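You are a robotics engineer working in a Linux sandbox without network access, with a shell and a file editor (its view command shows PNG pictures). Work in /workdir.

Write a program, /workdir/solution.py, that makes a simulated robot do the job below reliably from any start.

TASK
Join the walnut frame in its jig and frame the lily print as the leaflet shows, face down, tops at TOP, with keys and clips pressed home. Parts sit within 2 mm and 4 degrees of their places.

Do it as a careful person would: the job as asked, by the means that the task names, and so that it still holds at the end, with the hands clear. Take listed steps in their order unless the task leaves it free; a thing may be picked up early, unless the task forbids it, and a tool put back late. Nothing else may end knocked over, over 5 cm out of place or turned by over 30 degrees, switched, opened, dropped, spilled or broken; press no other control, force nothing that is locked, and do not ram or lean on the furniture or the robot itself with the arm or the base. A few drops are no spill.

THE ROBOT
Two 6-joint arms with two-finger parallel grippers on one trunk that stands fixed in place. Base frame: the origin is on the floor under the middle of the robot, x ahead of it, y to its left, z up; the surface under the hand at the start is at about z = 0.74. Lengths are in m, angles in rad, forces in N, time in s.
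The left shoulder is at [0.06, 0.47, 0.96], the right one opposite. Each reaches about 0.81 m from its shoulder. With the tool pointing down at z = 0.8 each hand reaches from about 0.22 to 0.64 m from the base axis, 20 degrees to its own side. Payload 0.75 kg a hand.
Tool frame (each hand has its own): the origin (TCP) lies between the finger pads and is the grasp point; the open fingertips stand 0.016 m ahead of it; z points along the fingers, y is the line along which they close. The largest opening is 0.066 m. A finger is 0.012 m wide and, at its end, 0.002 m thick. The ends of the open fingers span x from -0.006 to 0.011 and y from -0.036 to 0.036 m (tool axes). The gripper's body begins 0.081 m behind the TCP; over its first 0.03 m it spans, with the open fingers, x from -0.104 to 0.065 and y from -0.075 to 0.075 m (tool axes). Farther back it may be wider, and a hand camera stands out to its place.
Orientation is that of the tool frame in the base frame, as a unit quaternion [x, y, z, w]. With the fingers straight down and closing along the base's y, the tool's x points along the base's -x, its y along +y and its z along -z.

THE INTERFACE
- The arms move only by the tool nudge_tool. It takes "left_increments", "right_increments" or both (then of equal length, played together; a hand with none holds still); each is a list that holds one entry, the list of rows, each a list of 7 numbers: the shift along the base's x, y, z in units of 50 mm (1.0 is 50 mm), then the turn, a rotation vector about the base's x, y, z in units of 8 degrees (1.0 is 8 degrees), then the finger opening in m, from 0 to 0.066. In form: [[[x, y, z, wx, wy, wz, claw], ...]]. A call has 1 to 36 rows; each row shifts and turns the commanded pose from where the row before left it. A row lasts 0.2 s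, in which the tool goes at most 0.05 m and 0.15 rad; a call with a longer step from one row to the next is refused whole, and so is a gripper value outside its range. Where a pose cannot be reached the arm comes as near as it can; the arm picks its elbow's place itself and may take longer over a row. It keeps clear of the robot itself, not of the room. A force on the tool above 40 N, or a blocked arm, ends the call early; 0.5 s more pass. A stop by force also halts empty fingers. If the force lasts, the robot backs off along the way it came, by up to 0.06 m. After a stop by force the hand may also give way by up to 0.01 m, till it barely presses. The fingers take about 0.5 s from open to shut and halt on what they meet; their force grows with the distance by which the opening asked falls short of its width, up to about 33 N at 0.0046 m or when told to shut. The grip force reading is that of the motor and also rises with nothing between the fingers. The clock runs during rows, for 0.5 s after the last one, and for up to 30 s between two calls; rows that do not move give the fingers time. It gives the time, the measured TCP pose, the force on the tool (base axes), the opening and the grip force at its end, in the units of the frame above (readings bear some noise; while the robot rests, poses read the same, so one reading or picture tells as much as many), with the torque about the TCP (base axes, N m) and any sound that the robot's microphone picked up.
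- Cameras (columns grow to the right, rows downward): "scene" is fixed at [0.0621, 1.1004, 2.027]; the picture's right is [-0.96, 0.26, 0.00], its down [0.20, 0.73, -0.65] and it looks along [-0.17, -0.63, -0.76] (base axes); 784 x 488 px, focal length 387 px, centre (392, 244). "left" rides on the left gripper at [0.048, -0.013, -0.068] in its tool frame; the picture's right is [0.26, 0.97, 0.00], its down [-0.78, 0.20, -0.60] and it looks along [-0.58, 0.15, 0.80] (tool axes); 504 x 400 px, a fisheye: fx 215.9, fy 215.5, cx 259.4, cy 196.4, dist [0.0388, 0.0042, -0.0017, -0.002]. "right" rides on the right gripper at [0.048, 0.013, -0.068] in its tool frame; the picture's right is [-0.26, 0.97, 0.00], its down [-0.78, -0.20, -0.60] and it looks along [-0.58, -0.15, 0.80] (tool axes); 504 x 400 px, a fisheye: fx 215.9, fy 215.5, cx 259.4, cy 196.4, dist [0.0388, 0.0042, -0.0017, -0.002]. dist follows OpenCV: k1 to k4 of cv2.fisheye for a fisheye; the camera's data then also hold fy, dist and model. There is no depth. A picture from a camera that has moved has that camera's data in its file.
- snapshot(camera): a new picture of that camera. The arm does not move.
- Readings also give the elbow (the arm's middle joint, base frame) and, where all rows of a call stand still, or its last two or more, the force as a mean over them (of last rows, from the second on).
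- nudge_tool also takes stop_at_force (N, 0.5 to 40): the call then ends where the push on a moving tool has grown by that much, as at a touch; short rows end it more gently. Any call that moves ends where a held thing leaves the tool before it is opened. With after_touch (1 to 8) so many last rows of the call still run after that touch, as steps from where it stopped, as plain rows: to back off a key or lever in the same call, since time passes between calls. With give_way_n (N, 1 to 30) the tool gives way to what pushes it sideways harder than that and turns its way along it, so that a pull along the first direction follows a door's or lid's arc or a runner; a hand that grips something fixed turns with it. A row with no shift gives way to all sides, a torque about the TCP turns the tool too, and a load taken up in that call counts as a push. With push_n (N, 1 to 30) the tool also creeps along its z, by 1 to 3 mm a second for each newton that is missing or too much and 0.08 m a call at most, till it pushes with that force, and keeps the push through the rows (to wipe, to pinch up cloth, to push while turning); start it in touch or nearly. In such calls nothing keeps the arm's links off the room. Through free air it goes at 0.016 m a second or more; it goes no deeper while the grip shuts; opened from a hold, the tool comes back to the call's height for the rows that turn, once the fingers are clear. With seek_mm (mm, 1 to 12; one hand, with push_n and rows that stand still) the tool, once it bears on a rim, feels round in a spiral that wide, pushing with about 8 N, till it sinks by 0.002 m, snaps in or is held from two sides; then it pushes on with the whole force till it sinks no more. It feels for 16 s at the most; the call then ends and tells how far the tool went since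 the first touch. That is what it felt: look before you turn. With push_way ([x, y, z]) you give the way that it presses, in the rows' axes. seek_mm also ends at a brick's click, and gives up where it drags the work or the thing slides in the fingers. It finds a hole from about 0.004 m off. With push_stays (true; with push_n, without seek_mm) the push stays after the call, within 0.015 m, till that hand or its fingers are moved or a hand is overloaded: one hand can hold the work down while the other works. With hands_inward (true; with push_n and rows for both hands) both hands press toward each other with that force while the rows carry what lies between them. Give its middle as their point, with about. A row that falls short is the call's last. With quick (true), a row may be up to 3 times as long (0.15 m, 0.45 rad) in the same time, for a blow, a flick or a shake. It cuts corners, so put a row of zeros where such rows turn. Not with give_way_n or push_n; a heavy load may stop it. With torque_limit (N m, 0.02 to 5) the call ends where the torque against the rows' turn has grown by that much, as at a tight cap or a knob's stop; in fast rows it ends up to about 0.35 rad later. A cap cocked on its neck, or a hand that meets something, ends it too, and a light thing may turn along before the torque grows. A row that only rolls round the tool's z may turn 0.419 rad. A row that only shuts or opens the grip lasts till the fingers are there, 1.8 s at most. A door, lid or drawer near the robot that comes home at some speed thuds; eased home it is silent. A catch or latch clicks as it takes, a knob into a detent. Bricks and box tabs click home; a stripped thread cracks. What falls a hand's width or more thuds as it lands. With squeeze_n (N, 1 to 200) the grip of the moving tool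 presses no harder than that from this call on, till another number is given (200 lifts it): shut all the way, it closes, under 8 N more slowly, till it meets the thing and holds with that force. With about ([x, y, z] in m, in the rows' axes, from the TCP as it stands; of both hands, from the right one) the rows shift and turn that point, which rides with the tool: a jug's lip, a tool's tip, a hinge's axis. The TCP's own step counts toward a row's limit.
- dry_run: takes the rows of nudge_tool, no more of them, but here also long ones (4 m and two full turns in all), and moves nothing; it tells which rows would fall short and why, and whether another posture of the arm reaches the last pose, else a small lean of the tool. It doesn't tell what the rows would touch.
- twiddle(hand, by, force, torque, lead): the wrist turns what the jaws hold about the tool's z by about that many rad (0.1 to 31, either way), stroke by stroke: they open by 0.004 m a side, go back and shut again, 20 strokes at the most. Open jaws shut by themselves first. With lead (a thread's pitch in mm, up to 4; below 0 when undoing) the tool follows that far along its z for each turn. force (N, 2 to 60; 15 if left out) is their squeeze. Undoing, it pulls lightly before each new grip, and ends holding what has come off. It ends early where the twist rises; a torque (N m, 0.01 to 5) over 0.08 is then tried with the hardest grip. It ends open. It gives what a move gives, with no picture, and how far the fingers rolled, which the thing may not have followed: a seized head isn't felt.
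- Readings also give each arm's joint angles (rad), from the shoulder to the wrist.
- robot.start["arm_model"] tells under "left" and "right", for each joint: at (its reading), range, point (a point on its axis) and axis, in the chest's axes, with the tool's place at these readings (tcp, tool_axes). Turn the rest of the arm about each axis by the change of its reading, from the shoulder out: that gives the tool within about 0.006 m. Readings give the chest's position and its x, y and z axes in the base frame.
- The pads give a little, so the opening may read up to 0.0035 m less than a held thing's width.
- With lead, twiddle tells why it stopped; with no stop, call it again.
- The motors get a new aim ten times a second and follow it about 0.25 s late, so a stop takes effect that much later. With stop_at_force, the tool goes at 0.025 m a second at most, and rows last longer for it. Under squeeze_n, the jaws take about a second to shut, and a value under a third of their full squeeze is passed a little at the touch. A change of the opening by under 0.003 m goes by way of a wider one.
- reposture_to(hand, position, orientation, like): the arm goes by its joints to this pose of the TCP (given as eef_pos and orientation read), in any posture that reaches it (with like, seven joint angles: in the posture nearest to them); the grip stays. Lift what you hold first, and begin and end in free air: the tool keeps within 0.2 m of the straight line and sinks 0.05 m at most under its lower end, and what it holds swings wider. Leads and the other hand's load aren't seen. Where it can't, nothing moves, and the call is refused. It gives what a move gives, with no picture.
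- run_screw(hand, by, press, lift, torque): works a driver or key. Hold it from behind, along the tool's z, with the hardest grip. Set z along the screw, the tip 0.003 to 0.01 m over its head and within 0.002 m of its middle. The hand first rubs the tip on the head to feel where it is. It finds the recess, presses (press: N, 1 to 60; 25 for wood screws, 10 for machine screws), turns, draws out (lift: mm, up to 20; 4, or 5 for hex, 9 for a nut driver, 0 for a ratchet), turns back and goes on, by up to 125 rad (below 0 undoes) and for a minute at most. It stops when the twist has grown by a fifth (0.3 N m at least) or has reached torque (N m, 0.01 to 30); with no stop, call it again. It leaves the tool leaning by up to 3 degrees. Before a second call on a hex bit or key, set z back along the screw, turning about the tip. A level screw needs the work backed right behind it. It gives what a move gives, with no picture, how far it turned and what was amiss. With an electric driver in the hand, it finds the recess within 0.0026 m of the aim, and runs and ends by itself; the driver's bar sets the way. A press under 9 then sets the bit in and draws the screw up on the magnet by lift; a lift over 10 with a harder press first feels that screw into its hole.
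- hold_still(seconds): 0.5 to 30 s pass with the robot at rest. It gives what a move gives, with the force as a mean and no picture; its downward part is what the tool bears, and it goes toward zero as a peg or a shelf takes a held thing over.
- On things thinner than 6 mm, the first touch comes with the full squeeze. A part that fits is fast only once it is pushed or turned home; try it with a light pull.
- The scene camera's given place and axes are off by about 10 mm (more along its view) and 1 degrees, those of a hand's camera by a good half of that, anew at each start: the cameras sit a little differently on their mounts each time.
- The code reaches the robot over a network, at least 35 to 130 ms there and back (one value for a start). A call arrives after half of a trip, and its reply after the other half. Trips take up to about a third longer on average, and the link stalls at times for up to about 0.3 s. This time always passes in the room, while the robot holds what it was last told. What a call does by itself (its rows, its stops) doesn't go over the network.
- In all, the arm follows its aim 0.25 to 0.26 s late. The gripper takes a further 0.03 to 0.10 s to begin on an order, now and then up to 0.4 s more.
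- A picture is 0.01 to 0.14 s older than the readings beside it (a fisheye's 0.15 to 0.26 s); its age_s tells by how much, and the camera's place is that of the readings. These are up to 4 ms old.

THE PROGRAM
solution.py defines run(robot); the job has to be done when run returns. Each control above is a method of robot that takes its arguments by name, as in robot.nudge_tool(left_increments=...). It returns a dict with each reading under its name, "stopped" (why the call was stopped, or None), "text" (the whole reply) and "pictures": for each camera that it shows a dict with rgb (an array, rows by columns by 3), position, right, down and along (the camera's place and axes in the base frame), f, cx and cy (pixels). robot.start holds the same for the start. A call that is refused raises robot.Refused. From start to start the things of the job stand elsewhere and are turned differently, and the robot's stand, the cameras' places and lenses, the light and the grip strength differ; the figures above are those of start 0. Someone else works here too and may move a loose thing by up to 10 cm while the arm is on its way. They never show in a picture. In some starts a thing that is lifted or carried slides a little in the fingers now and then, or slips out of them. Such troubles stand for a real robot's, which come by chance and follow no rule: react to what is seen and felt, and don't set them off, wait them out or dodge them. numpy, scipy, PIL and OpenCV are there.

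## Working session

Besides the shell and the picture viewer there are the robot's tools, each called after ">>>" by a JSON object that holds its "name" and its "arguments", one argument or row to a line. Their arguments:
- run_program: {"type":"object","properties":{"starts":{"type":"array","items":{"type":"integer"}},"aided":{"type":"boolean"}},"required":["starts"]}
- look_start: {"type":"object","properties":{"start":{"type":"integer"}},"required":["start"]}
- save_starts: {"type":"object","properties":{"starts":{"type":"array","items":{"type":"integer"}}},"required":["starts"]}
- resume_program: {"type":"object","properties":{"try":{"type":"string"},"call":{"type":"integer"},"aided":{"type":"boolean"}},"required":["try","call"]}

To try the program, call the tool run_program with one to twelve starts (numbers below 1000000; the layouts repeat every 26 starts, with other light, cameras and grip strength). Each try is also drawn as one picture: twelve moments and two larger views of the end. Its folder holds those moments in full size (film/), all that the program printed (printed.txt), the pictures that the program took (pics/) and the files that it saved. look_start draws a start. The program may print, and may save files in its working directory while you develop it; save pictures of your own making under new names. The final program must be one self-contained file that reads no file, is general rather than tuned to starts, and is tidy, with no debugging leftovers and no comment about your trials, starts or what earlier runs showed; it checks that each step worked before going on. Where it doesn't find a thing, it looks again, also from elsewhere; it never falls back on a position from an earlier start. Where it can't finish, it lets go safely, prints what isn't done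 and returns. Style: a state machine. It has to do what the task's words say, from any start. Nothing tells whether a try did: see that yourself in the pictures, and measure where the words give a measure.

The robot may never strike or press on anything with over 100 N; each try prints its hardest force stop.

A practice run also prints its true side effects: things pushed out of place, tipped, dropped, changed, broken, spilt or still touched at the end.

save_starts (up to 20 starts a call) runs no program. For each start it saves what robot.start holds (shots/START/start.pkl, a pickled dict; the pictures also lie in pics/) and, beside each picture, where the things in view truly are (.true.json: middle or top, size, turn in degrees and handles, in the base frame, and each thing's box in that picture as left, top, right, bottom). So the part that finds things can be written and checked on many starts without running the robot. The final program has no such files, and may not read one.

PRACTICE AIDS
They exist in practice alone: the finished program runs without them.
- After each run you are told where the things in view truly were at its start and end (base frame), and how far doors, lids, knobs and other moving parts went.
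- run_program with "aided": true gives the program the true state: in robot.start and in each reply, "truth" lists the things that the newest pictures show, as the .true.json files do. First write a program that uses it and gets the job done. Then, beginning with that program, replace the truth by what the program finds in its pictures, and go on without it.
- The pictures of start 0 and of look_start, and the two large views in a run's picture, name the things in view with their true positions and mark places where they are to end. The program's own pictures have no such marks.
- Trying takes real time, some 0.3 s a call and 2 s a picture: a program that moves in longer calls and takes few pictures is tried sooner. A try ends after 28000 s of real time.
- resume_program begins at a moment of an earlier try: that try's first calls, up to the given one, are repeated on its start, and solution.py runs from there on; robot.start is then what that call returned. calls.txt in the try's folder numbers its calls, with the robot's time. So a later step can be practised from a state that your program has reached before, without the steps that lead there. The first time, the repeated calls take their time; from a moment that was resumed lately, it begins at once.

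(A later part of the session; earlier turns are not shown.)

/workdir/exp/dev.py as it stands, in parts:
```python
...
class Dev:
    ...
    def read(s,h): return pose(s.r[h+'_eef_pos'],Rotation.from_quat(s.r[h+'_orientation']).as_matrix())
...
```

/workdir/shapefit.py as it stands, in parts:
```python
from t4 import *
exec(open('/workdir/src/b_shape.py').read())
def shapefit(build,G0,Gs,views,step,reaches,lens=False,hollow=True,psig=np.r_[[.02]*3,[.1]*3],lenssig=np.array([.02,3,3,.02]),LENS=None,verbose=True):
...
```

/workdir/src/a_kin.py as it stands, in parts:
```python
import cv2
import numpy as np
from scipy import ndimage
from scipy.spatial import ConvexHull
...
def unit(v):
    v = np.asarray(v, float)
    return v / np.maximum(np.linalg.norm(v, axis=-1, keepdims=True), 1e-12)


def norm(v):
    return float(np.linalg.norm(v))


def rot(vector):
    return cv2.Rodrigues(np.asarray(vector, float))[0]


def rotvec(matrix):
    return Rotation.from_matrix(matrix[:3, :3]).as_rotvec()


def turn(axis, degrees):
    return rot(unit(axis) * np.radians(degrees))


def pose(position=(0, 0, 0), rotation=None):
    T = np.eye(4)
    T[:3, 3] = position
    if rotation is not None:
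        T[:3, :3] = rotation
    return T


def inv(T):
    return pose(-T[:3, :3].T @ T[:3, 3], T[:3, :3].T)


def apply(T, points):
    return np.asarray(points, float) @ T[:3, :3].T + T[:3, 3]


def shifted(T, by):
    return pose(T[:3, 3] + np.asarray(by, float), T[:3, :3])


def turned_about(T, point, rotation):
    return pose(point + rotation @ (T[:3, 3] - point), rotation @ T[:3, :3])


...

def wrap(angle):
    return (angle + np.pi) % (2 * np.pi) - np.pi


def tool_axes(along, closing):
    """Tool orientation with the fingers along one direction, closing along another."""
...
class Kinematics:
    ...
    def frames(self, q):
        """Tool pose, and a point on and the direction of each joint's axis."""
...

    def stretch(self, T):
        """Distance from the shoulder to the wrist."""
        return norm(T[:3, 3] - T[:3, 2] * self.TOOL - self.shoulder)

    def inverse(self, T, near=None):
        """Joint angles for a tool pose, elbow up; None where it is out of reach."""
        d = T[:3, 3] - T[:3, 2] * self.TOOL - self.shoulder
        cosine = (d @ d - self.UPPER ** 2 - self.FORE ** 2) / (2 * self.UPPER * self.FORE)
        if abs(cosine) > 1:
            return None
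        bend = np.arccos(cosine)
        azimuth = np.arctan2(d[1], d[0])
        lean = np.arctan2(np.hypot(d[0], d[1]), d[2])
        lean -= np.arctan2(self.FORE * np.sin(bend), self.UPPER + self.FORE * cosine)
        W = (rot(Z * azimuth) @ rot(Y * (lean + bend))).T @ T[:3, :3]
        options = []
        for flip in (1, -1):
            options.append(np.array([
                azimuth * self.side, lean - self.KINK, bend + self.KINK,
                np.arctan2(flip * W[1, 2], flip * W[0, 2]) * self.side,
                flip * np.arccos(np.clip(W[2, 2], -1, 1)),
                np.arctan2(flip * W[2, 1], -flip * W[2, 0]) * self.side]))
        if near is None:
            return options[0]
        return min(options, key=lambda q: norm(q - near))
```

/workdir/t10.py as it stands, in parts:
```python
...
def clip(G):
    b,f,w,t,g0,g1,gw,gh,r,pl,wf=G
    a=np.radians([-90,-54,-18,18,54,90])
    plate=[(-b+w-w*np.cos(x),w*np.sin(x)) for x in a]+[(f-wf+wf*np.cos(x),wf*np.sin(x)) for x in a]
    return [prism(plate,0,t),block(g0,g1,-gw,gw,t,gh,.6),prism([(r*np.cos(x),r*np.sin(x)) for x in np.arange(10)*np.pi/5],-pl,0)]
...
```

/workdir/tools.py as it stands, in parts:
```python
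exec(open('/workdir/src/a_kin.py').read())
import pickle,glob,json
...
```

View /workdir/v/a.png

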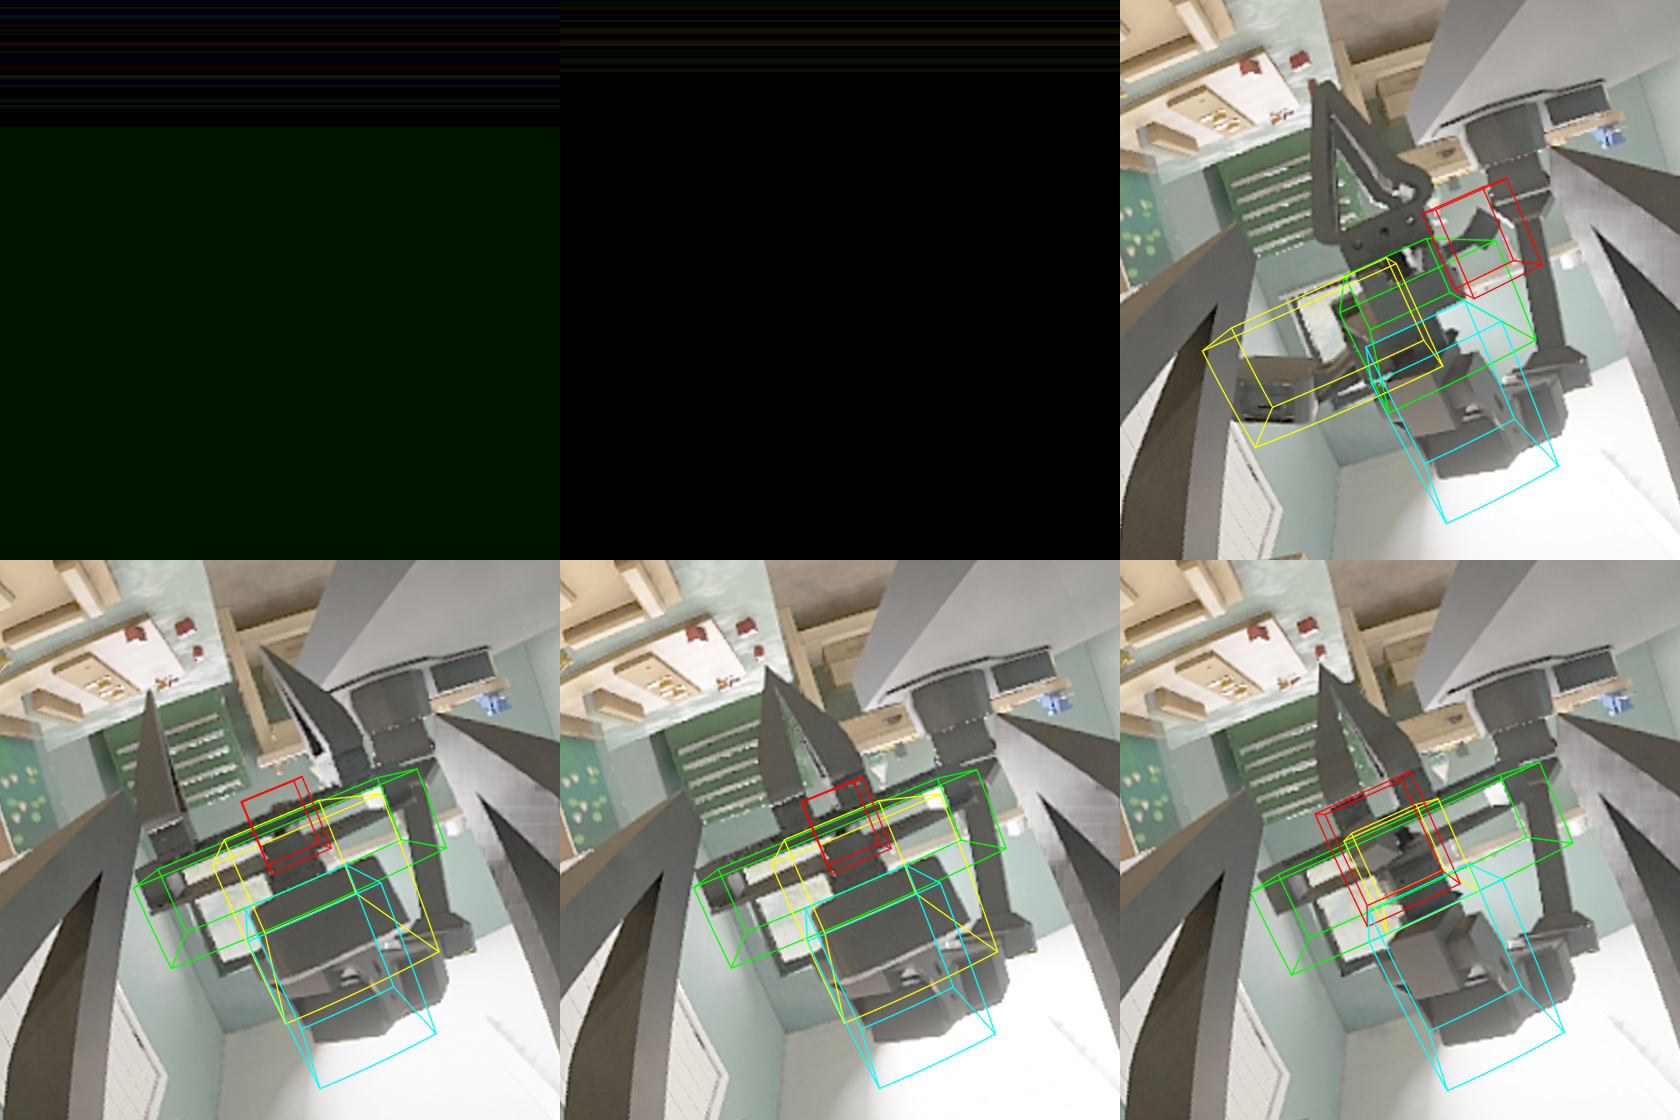

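```bash
cd /workdir && python3 - <<'E'
import re
s=open('src/a_kin.py').read()
s=s.replace('''def turned_about(''','''def nudged(T, by):
    """The pose shifted by by[:3] and turned about its own origin by by[3:]."""
    return pose(T[:3, 3] + by[:3], rot(by[3:]) @ T[:3, :3])


def difference(A, B):
    """The nudge that takes B to A."""
    return np.r_[A[:3, 3] - B[:3, 3], rotvec(A[:3, :3] @ B[:3, :3].T)]


def heading(T):
    return np.degrees(np.arctan2(T[1, 0], T[0, 0]))


def flat(x, y, z, degrees=0.0):
    return pose((x, y, z), turn(Z, degrees))


def angle(a, b):
    return float(np.degrees(np.arccos(np.clip(unit(a) @ unit(b), -1, 1))))


def turned_about(''')
s=s.replace('''def wrap(angle):
    return (angle + np.pi) % (2 * np.pi) - np.pi


''','')
a=s.index('    def stretch(self');b=s.index('    def inverse(')
s=s[:a]+'''    def loads(self, q):
        """Torque of the links' weight about each joint."""
        tool, points, axes = self.frames(q)
        torques = np.zeros(6)
        for weight, centre, joints in ((7.7, 0.34 * points[1] + 0.66 * points[2], 2),
                                       (7.2, 0.38 * points[2] + 0.62 * points[3], 3),
                                       (7.4, 0.5 * points[3] + 0.5 * tool[:3, 3], 5)):
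            lever = centre - points[:joints]
            torques[:joints] += weight * (axes[:joints, 1] * lever[:, 0] - axes[:joints, 0] * lever[:, 1])
        return torques

'''+s[b:]
s=s.replace('def inverse(self, T, near=None):','def inverse(self, T):')
a=s.index('        options = []')
s=s[:a]+'''        return np.array([azimuth * self.side, lean - self.KINK, bend + self.KINK,
                         np.arctan2(W[1, 2], W[0, 2]) * self.side, np.arccos(np.clip(W[2, 2], -1, 1)),
                         np.arctan2(W[2, 1], -W[2, 0]) * self.side])
'''
import shutil;shutil.copy('src/a_kin.py','exp/old_kin.py');shutil.copy('src/b_shape.py','exp/old_shape.py')
open('src/a_kin.py','w').write(s)
E
sed -i 's#/workdir/src/a_kin.py#/workdir/exp/old_kin.py#' tools.py; sed -i 's#/workdir/src/b_shape.py#/workdir/exp/old_shape.py#' shapefit.py
cat > src/b_shape.py <<'E'


# ------------------------------------------------------------------ shapes

MM = 1e-3


class Shape:
    """A rigid body made of convex solids (corners in mm), with points along its edges."""

    def __init__(self, solids, step, floor=None):
        self.corners = [np.array(solid, float) * MM for solid in solids]
        self.vertices = np.vstack(self.corners)
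        self.low, self.high = self.vertices.min(axis=0), self.vertices.max(axis=0)
        self.middle = (self.low + self.high) / 2
        hulls = [ConvexHull(corners) for corners in self.corners]
        self.planes = [np.unique(np.round(hull.equations, 7) + 0.0, axis=0) for hull in hulls]
        points, tangents, faces, self.wires = [], [], [], []
        for hull in hulls:
            first = len(points)
            for i, triangle in enumerate(hull.simplices):
                for k, j in enumerate(hull.neighbors[i]):
                    normals = hull.equations[[i, j], :3]
                    if j < i or normals[0] @ normals[1] > 0.9999:
                        continue
                    a, b = hull.points[np.delete(triangle, k)]
                    count = int(round(norm(b - a) / (step * MM)))
                    points += [a + (b - a) * (n + 0.5) / count for n in range(count)]
                    tangents += [unit(b - a)] * count
                    faces += [normals] * count
            self.wires.append(np.vstack([hull.points] + points[first:]))
        points, tangents, faces = np.array(points), np.array(tangents), np.array(faces)
        across = np.cross(tangents, faces[:, 0])
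        filled = np.mean([self.depth(points + 0.1 * MM * (np.cos(t) * faces[:, 0] + np.sin(t) * across)) > 0
                          for t in (np.arange(36) + 0.37) * np.pi / 18], axis=0)
        keep = filled < 0.45
        self.skin = np.vstack([self.vertices, points[keep]])
        if floor is not None:
            # Where a body stands on something, its shadow blurs the edge.
            keep &= points[:, 2] > floor * MM
        self.points, self.tangents, self.faces = points[keep], tangents[keep], faces[keep]
        self.blunt = filled[keep] > 0.34

    def depth(self, points):
        """How deep points lie in the body; outside, about minus their distance."""
        return np.max([-(points @ p[:, :3].T + p[:, 3]).max(axis=-1) for p in self.planes], axis=0)

    def hides(self, eye, points, margin=-0.05 * MM):
        """Which of the points the body (grown by margin) hides from the eye."""
        hidden = np.zeros(len(points), bool)
        for planes in self.planes:
            height = planes[:, :3] @ eye + planes[:, 3] - margin
            slope = planes[:, :3] @ (points - eye).T
            slope[np.abs(slope) < 1e-12] = 1e-12
            t = -height[:, None] / slope
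            enter = np.where(slope < 0, t, 0).max(axis=0, initial=0)
            leave = np.where(slope > 0, t, 1).min(axis=0, initial=1)
            hidden |= enter < leave
        return hidden

    def edges_seen(self, eye):
        """Indices of the edge points in view, and which of them lie on an outline."""
        facing = np.einsum("nfk,nk->nf", self.faces, unit(eye - self.points))
        outline = facing.min(axis=1) < 0
        index = np.flatnonzero((facing.max(axis=1) > 0) & (outline | ~self.blunt))
        index = index[~self.hides(eye, self.points[index])]
        return index, outline[index]


def prism(outline, bottom, top):
    return [(x, y, z) for x, y in outline for z in (bottom, top)]


def block(x0, x1, y0, y1, z0, z1, chamfer=0.0):
    corners = prism([(x0, y0), (x1, y0), (x1, y1), (x0, y1)], z0, z1 - chamfer)
    if chamfer:
        corners += [(x, y, z1) for x in (x0 + chamfer, x1 - chamfer) for y in (y0 + chamfer, y1 - chamfer)]
    return corners


def arc(x, y, radius, degrees):
    return [(x + radius * np.cos(a), y + radius * np.sin(a)) for a in np.radians(degrees)]


def jig_solids():
    """Base, middle platform and the four corner fences; TOP is on the -x side."""
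    solids = [block(-135, 135, -135, 135, 0, 16.4, 0.7), block(-71, 71, -71, 71, 16.4, 23.7, 0.6)]
    for quarter in range(4):
        for fence in (block(109.3, 120.3, -120.3, -45.9, 16.4, 30, 1), block(109.3, 120.3, 45.9, 109.3, 16.4, 30, 1)):
            solids.append(np.array(fence) @ turn(Z, 90 * quarter).T)
    return solids


def rail_solids():
    """A rail along x, back up, lip toward +y, with a half dovetail in each mitre."""
    along, inward = np.array([-1, 1]) / 2 ** 0.5, np.array([-1, -1]) / 2 ** 0.5
    waist = [np.array([91.5, -1]) + s * 3.2 * along for s in (-1, 1)]
    tail = [np.array([91.5, -1]) + s * 6.4 * along + 9.05 * inward for s in (-1, 1)]
    outer, wall, lip = (107.5, -17), (80.25, 10.25), (73.5, 17)
    mirror = np.array([-1, 1])
    solids = [prism([outer, wall, wall * mirror, outer * mirror], 0, 8),
              prism([wall, lip, lip * mirror, wall * mirror], 0, 15.2),
              block(-tail[1][0], tail[1][0], -17, 10.25, 8, 24)]
    for side in (1, mirror):
        for outline in ([(tail[1][0], -17), (tail[0][0], -17), tail[0], tail[1]],
                        [(tail[0][0], -17), outer, waist[0], tail[0]],
                        [tail[1], waist[1], wall, (tail[1][0], 10.25)]):
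            solids.append(prism(np.array(outline) * side, 8, 24))
    return solids


def key_solids():
    """A bow tie along x, about its middle."""
    return [prism([(0, 3), (0, -3), (s * 9, 6), (s * 9, -6)], -8, 8) for s in (1, -1)]


def clip_solids():
    """Plate with its tongue toward +x, grip block and pin, about the pin's root."""
    half_turn = np.linspace(-90, 90, 6)
    return [prism(arc(-3, 0, 6, half_turn + 180) + arc(17, 0, 5, half_turn), 0, 2),
            block(-7, 7, -4, 4, 2, 11, 0.6),
            prism(arc(0, 0, 2.3, np.arange(0, 360, 45)), -7, 0)]


def board_solids():
    """The sheet board with its clip holder."""
    return [block(-155, 155, -110, 110, 0, 11, 0.5), block(-88.3, -45.4, -95, 95, 11, 19.5, 0.5)]


def finger_solids(side):
    """One finger of the shut gripper, in the tool frame."""
    blade = block(-1.3, 8.5, -0.2, 1.8, 16.3, 16.45) + [(-29, 7, -60), (-29, 20, -60), (23.5, 7, -60),
                                                       (20.5, 29, -45), (23.5, 29, -60)]
    root = [(-29, 7, -55), (23, 6, -38), (23, 27, -38), (33, 6, -48), (33, 32, -48), (33, 6, -66), (33, 33, -66),
            (-29, 6, -90), (-29, 33, -90)]
    return [np.array(solid) * (1, side, 1) for solid in (blade, root)]


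JIG = Shape(jig_solids(), 6, floor=1)
RAIL = Shape(rail_solids(), 2, floor=1)
KEY = Shape(key_solids(), 1.2)
CLIP = Shape(clip_solids(), 1.2)
BOARD = Shape(board_solids(), 6, floor=1)
FINGERS = {side: Shape(finger_solids(side), 6) for side in (1, -1)}
PALM = Shape([block(-22, 22, -77, 77, -120, -80), block(-106, -22, -27, 27, -145, -96),
              block(22, 67, -32, 32, -105, -68), block(-35, 35, -35, 35, -235, -120)], 10)
TIP = np.array([3.6, 0, 16.45]) * MM
WIDE_OPEN = 0.066
TABLE = 0.74
E
cat > src/c_vision.py <<'E'


# ------------------------------------------------------------------ vision

class Lens:
    """A hand camera's fisheye."""

    def __init__(self, picture):
        self.focal = np.array([picture["f"], picture["fy"]])
        self.centre = np.array([picture["cx"], picture["cy"]])
        self.terms = np.r_[np.array(picture["dist"])[::-1], 1.0]
        rows, columns = picture["rgb"].shape[:2]
        self.grid = np.stack(np.meshgrid(np.arange(columns), np.arange(rows)), axis=-1)
        self.field = np.linalg.norm(self.grid - self.centre, axis=-1) < 0.48 * columns
        self.field[:3] = self.field[-3:] = self.field[:, :3] = self.field[:, -3:] = False

    def project(self, points):
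        radius = np.hypot(points[..., 0], points[..., 1]) + 1e-12
        theta = np.arctan2(radius, points[..., 2])
        bent = theta * np.polyval(self.terms, np.minimum(theta, 1.45) ** 2)
        return points[..., :2] * (bent / radius)[..., None] * self.focal + self.centre

    def rays(self, pixels):
        plane = (np.asarray(pixels, float) - self.centre) / self.focal
        theta = bent = np.linalg.norm(plane, axis=-1, keepdims=True) + 1e-12
        for _ in range(5):
            theta = bent / np.polyval(self.terms, theta ** 2)
        return np.concatenate([plane * np.sin(theta) / bent, np.cos(theta)], axis=-1)


def sample(image, pixels, smooth=cv2.INTER_LINEAR):
    """The image's values at fractional pixels; zero outside it."""
    shape = pixels.shape[:-1] + image.shape[2:]
    if not pixels.size:
        return np.zeros(shape, np.float32)
    grid = pixels.reshape(len(pixels), -1, 2).astype(np.float32)
    return cv2.remap(image, grid, None, smooth).reshape(shape)


def blur(image, sigma):
    return cv2.GaussianBlur(image.astype(np.float32), (0, 0), sigma)


def grown(mask, pixels):
    return cv2.dilate(mask.astype(np.uint8), cv2.getStructuringElement(cv2.MORPH_ELLIPSE, (2 * pixels + 1,) * 2)) > 0


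def find_edges(image, pixels, normals, reach, favour=None):
    """Offset along each normal to the best edge within reach, and its strength (0 for none)."""
    steps = np.arange(-reach - 1, reach + 1.01, 0.5)
    line = pixels[:, None] + steps[:, None] * normals[:, None]
    beside = (normals[:, ::-1] * (1, -1))[:, None]
    profile = sum(sample(image, line + side * beside, cv2.INTER_CUBIC) for side in (-1, 0, 1)) / 3
    change = profile[:, 2:] - profile[:, :-2]
    strength = np.linalg.norm(change, axis=2) / 3 ** 0.5
    inner = strength[:, 1:-1]
    merit = inner * (inner > strength[:, :-2]) * (inner >= strength[:, 2:]) * np.exp(-(steps[2:-2] / reach) ** 2)
    if favour is not None:
        merit = merit * favour(line[:, 2:-2], change[:, 1:-1])
    rows, best = np.arange(len(pixels)), merit.argmax(axis=1)
    before, peak, after = (strength[rows, best + k] for k in range(3))
    offset = steps[best + 2] + np.clip(0.25 * (before - after) / np.minimum(before - 2 * peak + after, -1e-6), -1, 1)
    return offset, np.where((merit[rows, best] > 0) & (peak > 2), peak, 0)


class View:
    """One picture of a hand camera, with the arm's posture at that moment."""

    def __init__(self, rgb, arm):
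        self.rgb, self.arm, self.lens = rgb, arm, arm.lens
        self.joints, self.width = arm.joints, arm.width
        self.image = blur(255 * (rgb / np.float32(255)) ** 0.75, 0.7)
        self.tints = {}
        self.locate()

    def locate(self):
        """Takes the camera's pose, and what the fingers cover, from the arm's calibration."""
        self.tool = self.arm.tool_at(self.joints)
        self.camera = self.tool @ self.arm.mount
        fingers = self.cover([(FINGERS[side], self.tool @ pose(Y * side * self.width / 2)) for side in (1, -1)])
        self.clear = (self.lens.field & ~grown(fingers, 2)).astype(np.float32)

    def pixels(self, points):
        return self.lens.project(apply(inv(self.camera), points))

    def rays(self, pixels):
        return self.lens.rays(pixels) @ self.camera[:3, :3].T

    def on_level(self, pixels, height):
        rays = self.rays(pixels)
        return self.camera[:3, 3] + rays * (height - self.camera[2, 3]) / np.minimum(rays[..., 2:], -1e-3)

    def sees(self, points):
        return sample(self.clear, self.pixels(points)) > 0.99

    def cover(self, bodies):
        """The pixels that the (shape, pose) pairs cover."""
        mask = np.zeros(self.rgb.shape[:2], np.uint8)
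        for shape, T in bodies:
            for wire in shape.wires:
                outline = cv2.convexHull(np.round(self.pixels(apply(T, wire)) * 16).astype(np.int32))
                cv2.fillConvexPoly(mask, outline, 1, shift=4)
        return mask > 0

    def tint(self, name):
        """How much each pixel looks like the named material, from 0 to 1."""
        if name not in self.tints:
            logs = np.log(blur(self.rgb, 0.7) + 4) - self.arm.cast
            self.tints[name] = TINTS[name](logs[..., 0] - logs[..., 1], logs[..., 1] - logs[..., 2], logs[..., 0])
        return self.tints[name]

    def edge_points(self, shape, T, hiders=()):
        """The shape's edge points in view: indices, pixels, outward normals and outline flags."""
        index, outline = shape.edges_seen(apply(inv(T), self.camera[:3, 3]))
        points = apply(T, shape.points[index])
        seen = self.sees(points)
        for other, at in hiders:
            seen[seen] = ~other.hides(apply(inv(at), self.camera[:3, 3]), apply(inv(at), points[seen]), 0.8 * MM)
        index, outline, points = index[seen], outline[seen], points[seen]
        pixels = self.pixels(points)
        normals = unit(self.pixels(points + 1e-4 * shape.tangents[index] @ T[:3, :3].T) - pixels)[:, ::-1] * (1, -1)
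        outward = self.pixels(points + 1e-4 * shape.faces[index].sum(axis=1) @ T[:3, :3].T) - pixels
        return index, pixels, normals * np.where((outward * normals).sum(axis=1) < 0, -1, 1)[:, None], outline

    def slopes(self, points, normals):
        """Pixels gained along each normal per metre of the point's shift along x, y and z."""
        pixels = self.pixels(points)
        return np.stack([((self.pixels(points + 1e-5 * axis) - pixels) * normals).sum(axis=1) / 1e-5
                         for axis in (X, Y, Z)], axis=1)


def ramp(values, none, full):
    return np.clip((values - none) / (full - none), 0, 1).astype(np.float32)


TINTS = {
    "wood": lambda red, yellow, light: ramp(red, 0.0, 0.12),
}


class Fit:
    """A shape's pose, refined on the edges in some views.

    spread holds how far the pose may stray from the guess along and about the axes of a frame;
    slack is how far the cameras may be off from one another."""

    def __init__(self, shape, guess, views, spread, reaches, hiders=(), tint=None, axes=None, slack=0.7 * MM,
                 stress=None):
        self.pose = guess
        axes = np.kron(np.eye(2), np.eye(3) if axes is None else axes[:3, :3])
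        prior = np.eye(6 + 3 * len(views)) / (slack if len(views) > 1 else 1e-7) ** 2
        prior[:6, :6] = axes @ np.diag(1 / np.square(spread)) @ axes.T
        drifts = np.zeros((len(views), 3))
        for reach in reaches:
            parts = [self.measure(shape, view, drift, reach, hiders, tint, stress) for view, drift in zip(views, drifts)]
            offsets, weights = (np.concatenate([part[k] for part in parts]) for k in (1, 2))
            J = np.hstack([np.vstack([part[0] for part in parts]), block_diag(*[part[0][:, :3] for part in parts])])
            strayed = np.r_[difference(self.pose, guess), drifts.ravel()]
            step = np.zeros(len(prior))
            for scale in (0.7, 0.4, 0.3):
                weighted = J.T * 2 * weights / (1 + ((offsets - J @ step) / (scale * reach)) ** 2)
                step = np.linalg.solve(weighted @ J + prior, weighted @ offsets - prior @ strayed)
            self.pose, drifts = nudged(self.pose, step[:6]), drifts + step[6:].reshape(-1, 3)
        self.covariance = np.linalg.inv(weighted @ J + prior)[:6, :6]
        self.count = len(offsets)
        self.support = float(np.sum(np.minimum(2 * weights, 1) * np.exp(-((offsets - J @ step) / 0.7) ** 2)))
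        self.score = self.support / (self.count + 5)

    def measure(self, shape, view, drift, reach, hiders, tint, stress):
        T = shifted(self.pose, drift)
        index, pixels, normals, outline = view.edge_points(shape, T, hiders)

        def tinted(line, _):
            inside, outside = (sample(view.tint(tint), line + side * normals[:, None]) for side in (-1.5, 1.5))
            return 0.05 + 0.25 * inside + np.maximum(inside - outside, 0) * outline[:, None]

        offsets, strength = find_edges(view.image, pixels, normals, reach, tinted if tint else None)
        points = apply(T, shape.points[index])
        slopes = view.slopes(points, normals)
        weights = np.minimum(strength / 8, 1) * (1 if stress is None else stress(points))
        return np.hstack([slopes, np.cross(points - T[:3, 3], slopes)]), offsets, weights


def spread(across, up, tilt, spin):
    """Standard deviations for a fit: across and along z in mm, about the other axes and about z in degrees."""
    return np.r_[across * MM, across * MM, up * MM, np.radians([tilt, tilt, spin])]


class Chart:
    """A grid on a level plane, onto which views are laid."""

    def __init__(self, middle, half, cell):
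        self.cell = cell
        steps = np.arange(-round(half / cell), round(half / cell) + 1) * cell
        self.points = np.stack(np.meshgrid(steps, steps, [0.0], indexing="ij"), axis=-1)[:, :, 0] + middle

    def lay(self, view, tint):
        """A tint's share at each cell, and whether the view shows the cell."""
        pixels = view.pixels(self.points)
        return sample(view.tint(tint), pixels), sample(view.clear, pixels)

    def search(self, values, pattern, half, headings, count, apart):
        """The best places for a pattern, a function of its own x and y, as (merit, pose)."""
        steps = np.arange(-round(half / self.cell), round(half / self.cell) + 1) * self.cell
        x, y = np.meshgrid(steps, steps, indexing="ij")
        merits = np.array([cv2.filter2D(values.astype(np.float32), -1,
                                        pattern(x * np.cos(a) + y * np.sin(a), y * np.cos(a) - x * np.sin(a)),
                                        borderType=cv2.BORDER_CONSTANT) for a in np.radians(headings)])
        best, found = merits.max(axis=0), []
        for _ in range(count):
            cell = np.unravel_index(best.argmax(), best.shape)
            T = flat(*self.points[cell], headings[merits[:, cell[0], cell[1]].argmax()])
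            found.append((float(best[cell]), T))
            best[(np.abs(apply(inv(T), self.points)[..., :2]) < apart).all(axis=-1)] = -np.inf
        return found


def rim_pattern(length, width, inner, outer):
    """Favours a band inside a rectangle's edge over a band around it."""
    def pattern(x, y):
        out = np.maximum(np.abs(x) - length / 2, np.abs(y) - width / 2)
        inside, around = (out <= 0) & (out > -inner), (out > 0) & (out < outer)
        return inside / inside.sum() - around / around.sum()
    return pattern


def align_slab(view, shape, guess):
    """Draws a wooden slab's outline onto the border between wood and bench."""
    corners = shape.corners[0]
    half, top = corners.max(axis=0)[:2], corners[:, 2].max()
    side = np.linspace(-1, 1, 25)
    ring = np.vstack([np.c_[side, side * 0 + s][:, ::order] for s in (-1, 1) for order in (1, -1)])
    wood = (2 * view.tint("wood") - 1) * view.clear
    scale, eye = np.r_[[0.01] * 3, [0.05] * 3], view.camera[:3, 3]

    def placed(x):
        return shifted(turned_about(guess, eye, rot(x[3:] * scale[3:])), x[:3] * scale[:3])

    x = np.zeros(6)
    for sigma, band in ((6, 0.011), (3, 0.006), (1.5, 0.003)):
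        soft = blur(wood, sigma)
        rings = np.array([np.c_[ring * (half + out), np.full(len(ring), z)]
                          for out, z in ((-band, top), (band, top), (band, 0))])

        def misses(x):
            inside, above, below = sample(soft, view.pixels(apply(placed(x), rings)))
            return np.r_[np.sqrt(2.2 - inside + np.minimum(above, below)), 0.8 * x]

        for _ in range(8):
            here = misses(x)
            J = np.stack([(misses(x + step) - misses(x - step)) / (0.08 * sigma) for step in 0.04 * sigma * np.eye(6)], 1)
            step = -np.linalg.solve(J.T @ J, J.T @ here)
            x = min((x + share * step for share in (0, 0.15, 0.4, 1)), key=lambda x: norm(misses(x)))
    return placed(x)


FINGER_EDGES = np.array([[(-1.25, -0.18, 16.45), (-27.32, 7.05, -55)],
                         [(-1.25, -0.18, 16.45), (8.45, -0.18, 16.45)],
                         [(8.45, 1.82, 16.45), (18.54, 24.61, -35)]]) * MM


def fit_mount(views, stated):
    """The camera's true pose on the gripper, from the fingers' outlines, with its information matrix."""
    lens = views[0].lens
    counts = (22, 7, 22)
    along = np.vstack([np.linspace(a, b, n + 2)[1:-1] for (a, b), n in zip(FINGER_EDGES, counts)])
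    tangents = np.repeat(unit(FINGER_EDGES[:, 1] - FINGER_EDGES[:, 0]), counts, axis=0)
    core = np.c_[np.full(len(along), TIP[0]), np.zeros(len(along)), np.minimum(along[:, 2], 0)]

    def both(mount, points, width):
        points = points + Y * width / 2
        return lens.project(apply(inv(mount), np.vstack([points, points * (1, -1, 1)])))

    def outline(mount, width):
        pixels = both(mount, along, width)
        normals = unit(both(mount, along + 1e-4 * tangents, width) - pixels)[:, ::-1] * (1, -1)
        return pixels, normals * np.sign(((pixels - both(mount, core, width)) * normals).sum(axis=1))[:, None]

    light = blur(np.mean([np.log(view.rgb.max(axis=2) + 10.0) for view in views
                          if abs(view.width - views[0].width) < MM], axis=0), 1.5)

    def contrast(mount):
        pixels, normals = outline(mount, views[0].width)
        return np.clip(sample(light, pixels + 3 * normals) - sample(light, pixels - 3 * normals), -0.5, 0.5).sum()

    steps = np.arange(-14, 14.1, 2) * MM
    mount = max((shifted(stated, by) for by in list(product(steps, repeat=3))[::2]), key=contrast)
    prior = np.diag(1 / spread(5, 5, 0.4, 0.4) ** 2)
    for reach in (7, 5, 4, 3, 2, 1.5, 1.5):
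        information, pull = prior.copy(), -prior @ difference(mount, stated)
        for view in views:
            pixels, normals = outline(mount, view.width)
            offsets, strength = find_edges(view.image, pixels, normals, reach, lambda _, change: change.sum(axis=2) > 0)
            J = np.stack([((both(nudged(mount, step), along, view.width) - pixels) * normals).sum(axis=1) / 1e-6
                          for step in 1e-6 * np.eye(6)], axis=1)
            usable = (strength > 5) & (sample(lens.field.astype(np.float32), pixels) > 0.99)
            weighted = J.T * usable * 4 / len(views) / (1 + (offsets / (0.3 * reach)) ** 2)
            information, pull = information + weighted @ J, pull + weighted @ offsets
        mount = nudged(mount, np.linalg.solve(information, pull))
    return mount, information
E
sed -i 's/^import cv2/from itertools import product\n\nimport cv2/; s/^from scipy import ndimage/from scipy.linalg import block_diag/' src/a_kin.py; head -12 src/a_kin.py
```

```text
from itertools import product

import cv2
import numpy as np
from scipy.linalg import block_diag
from scipy.spatial import ConvexHull
from scipy.spatial.transform import Rotation

HANDS = ("left", "right")
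X, Y, Z = np.eye(3)
```

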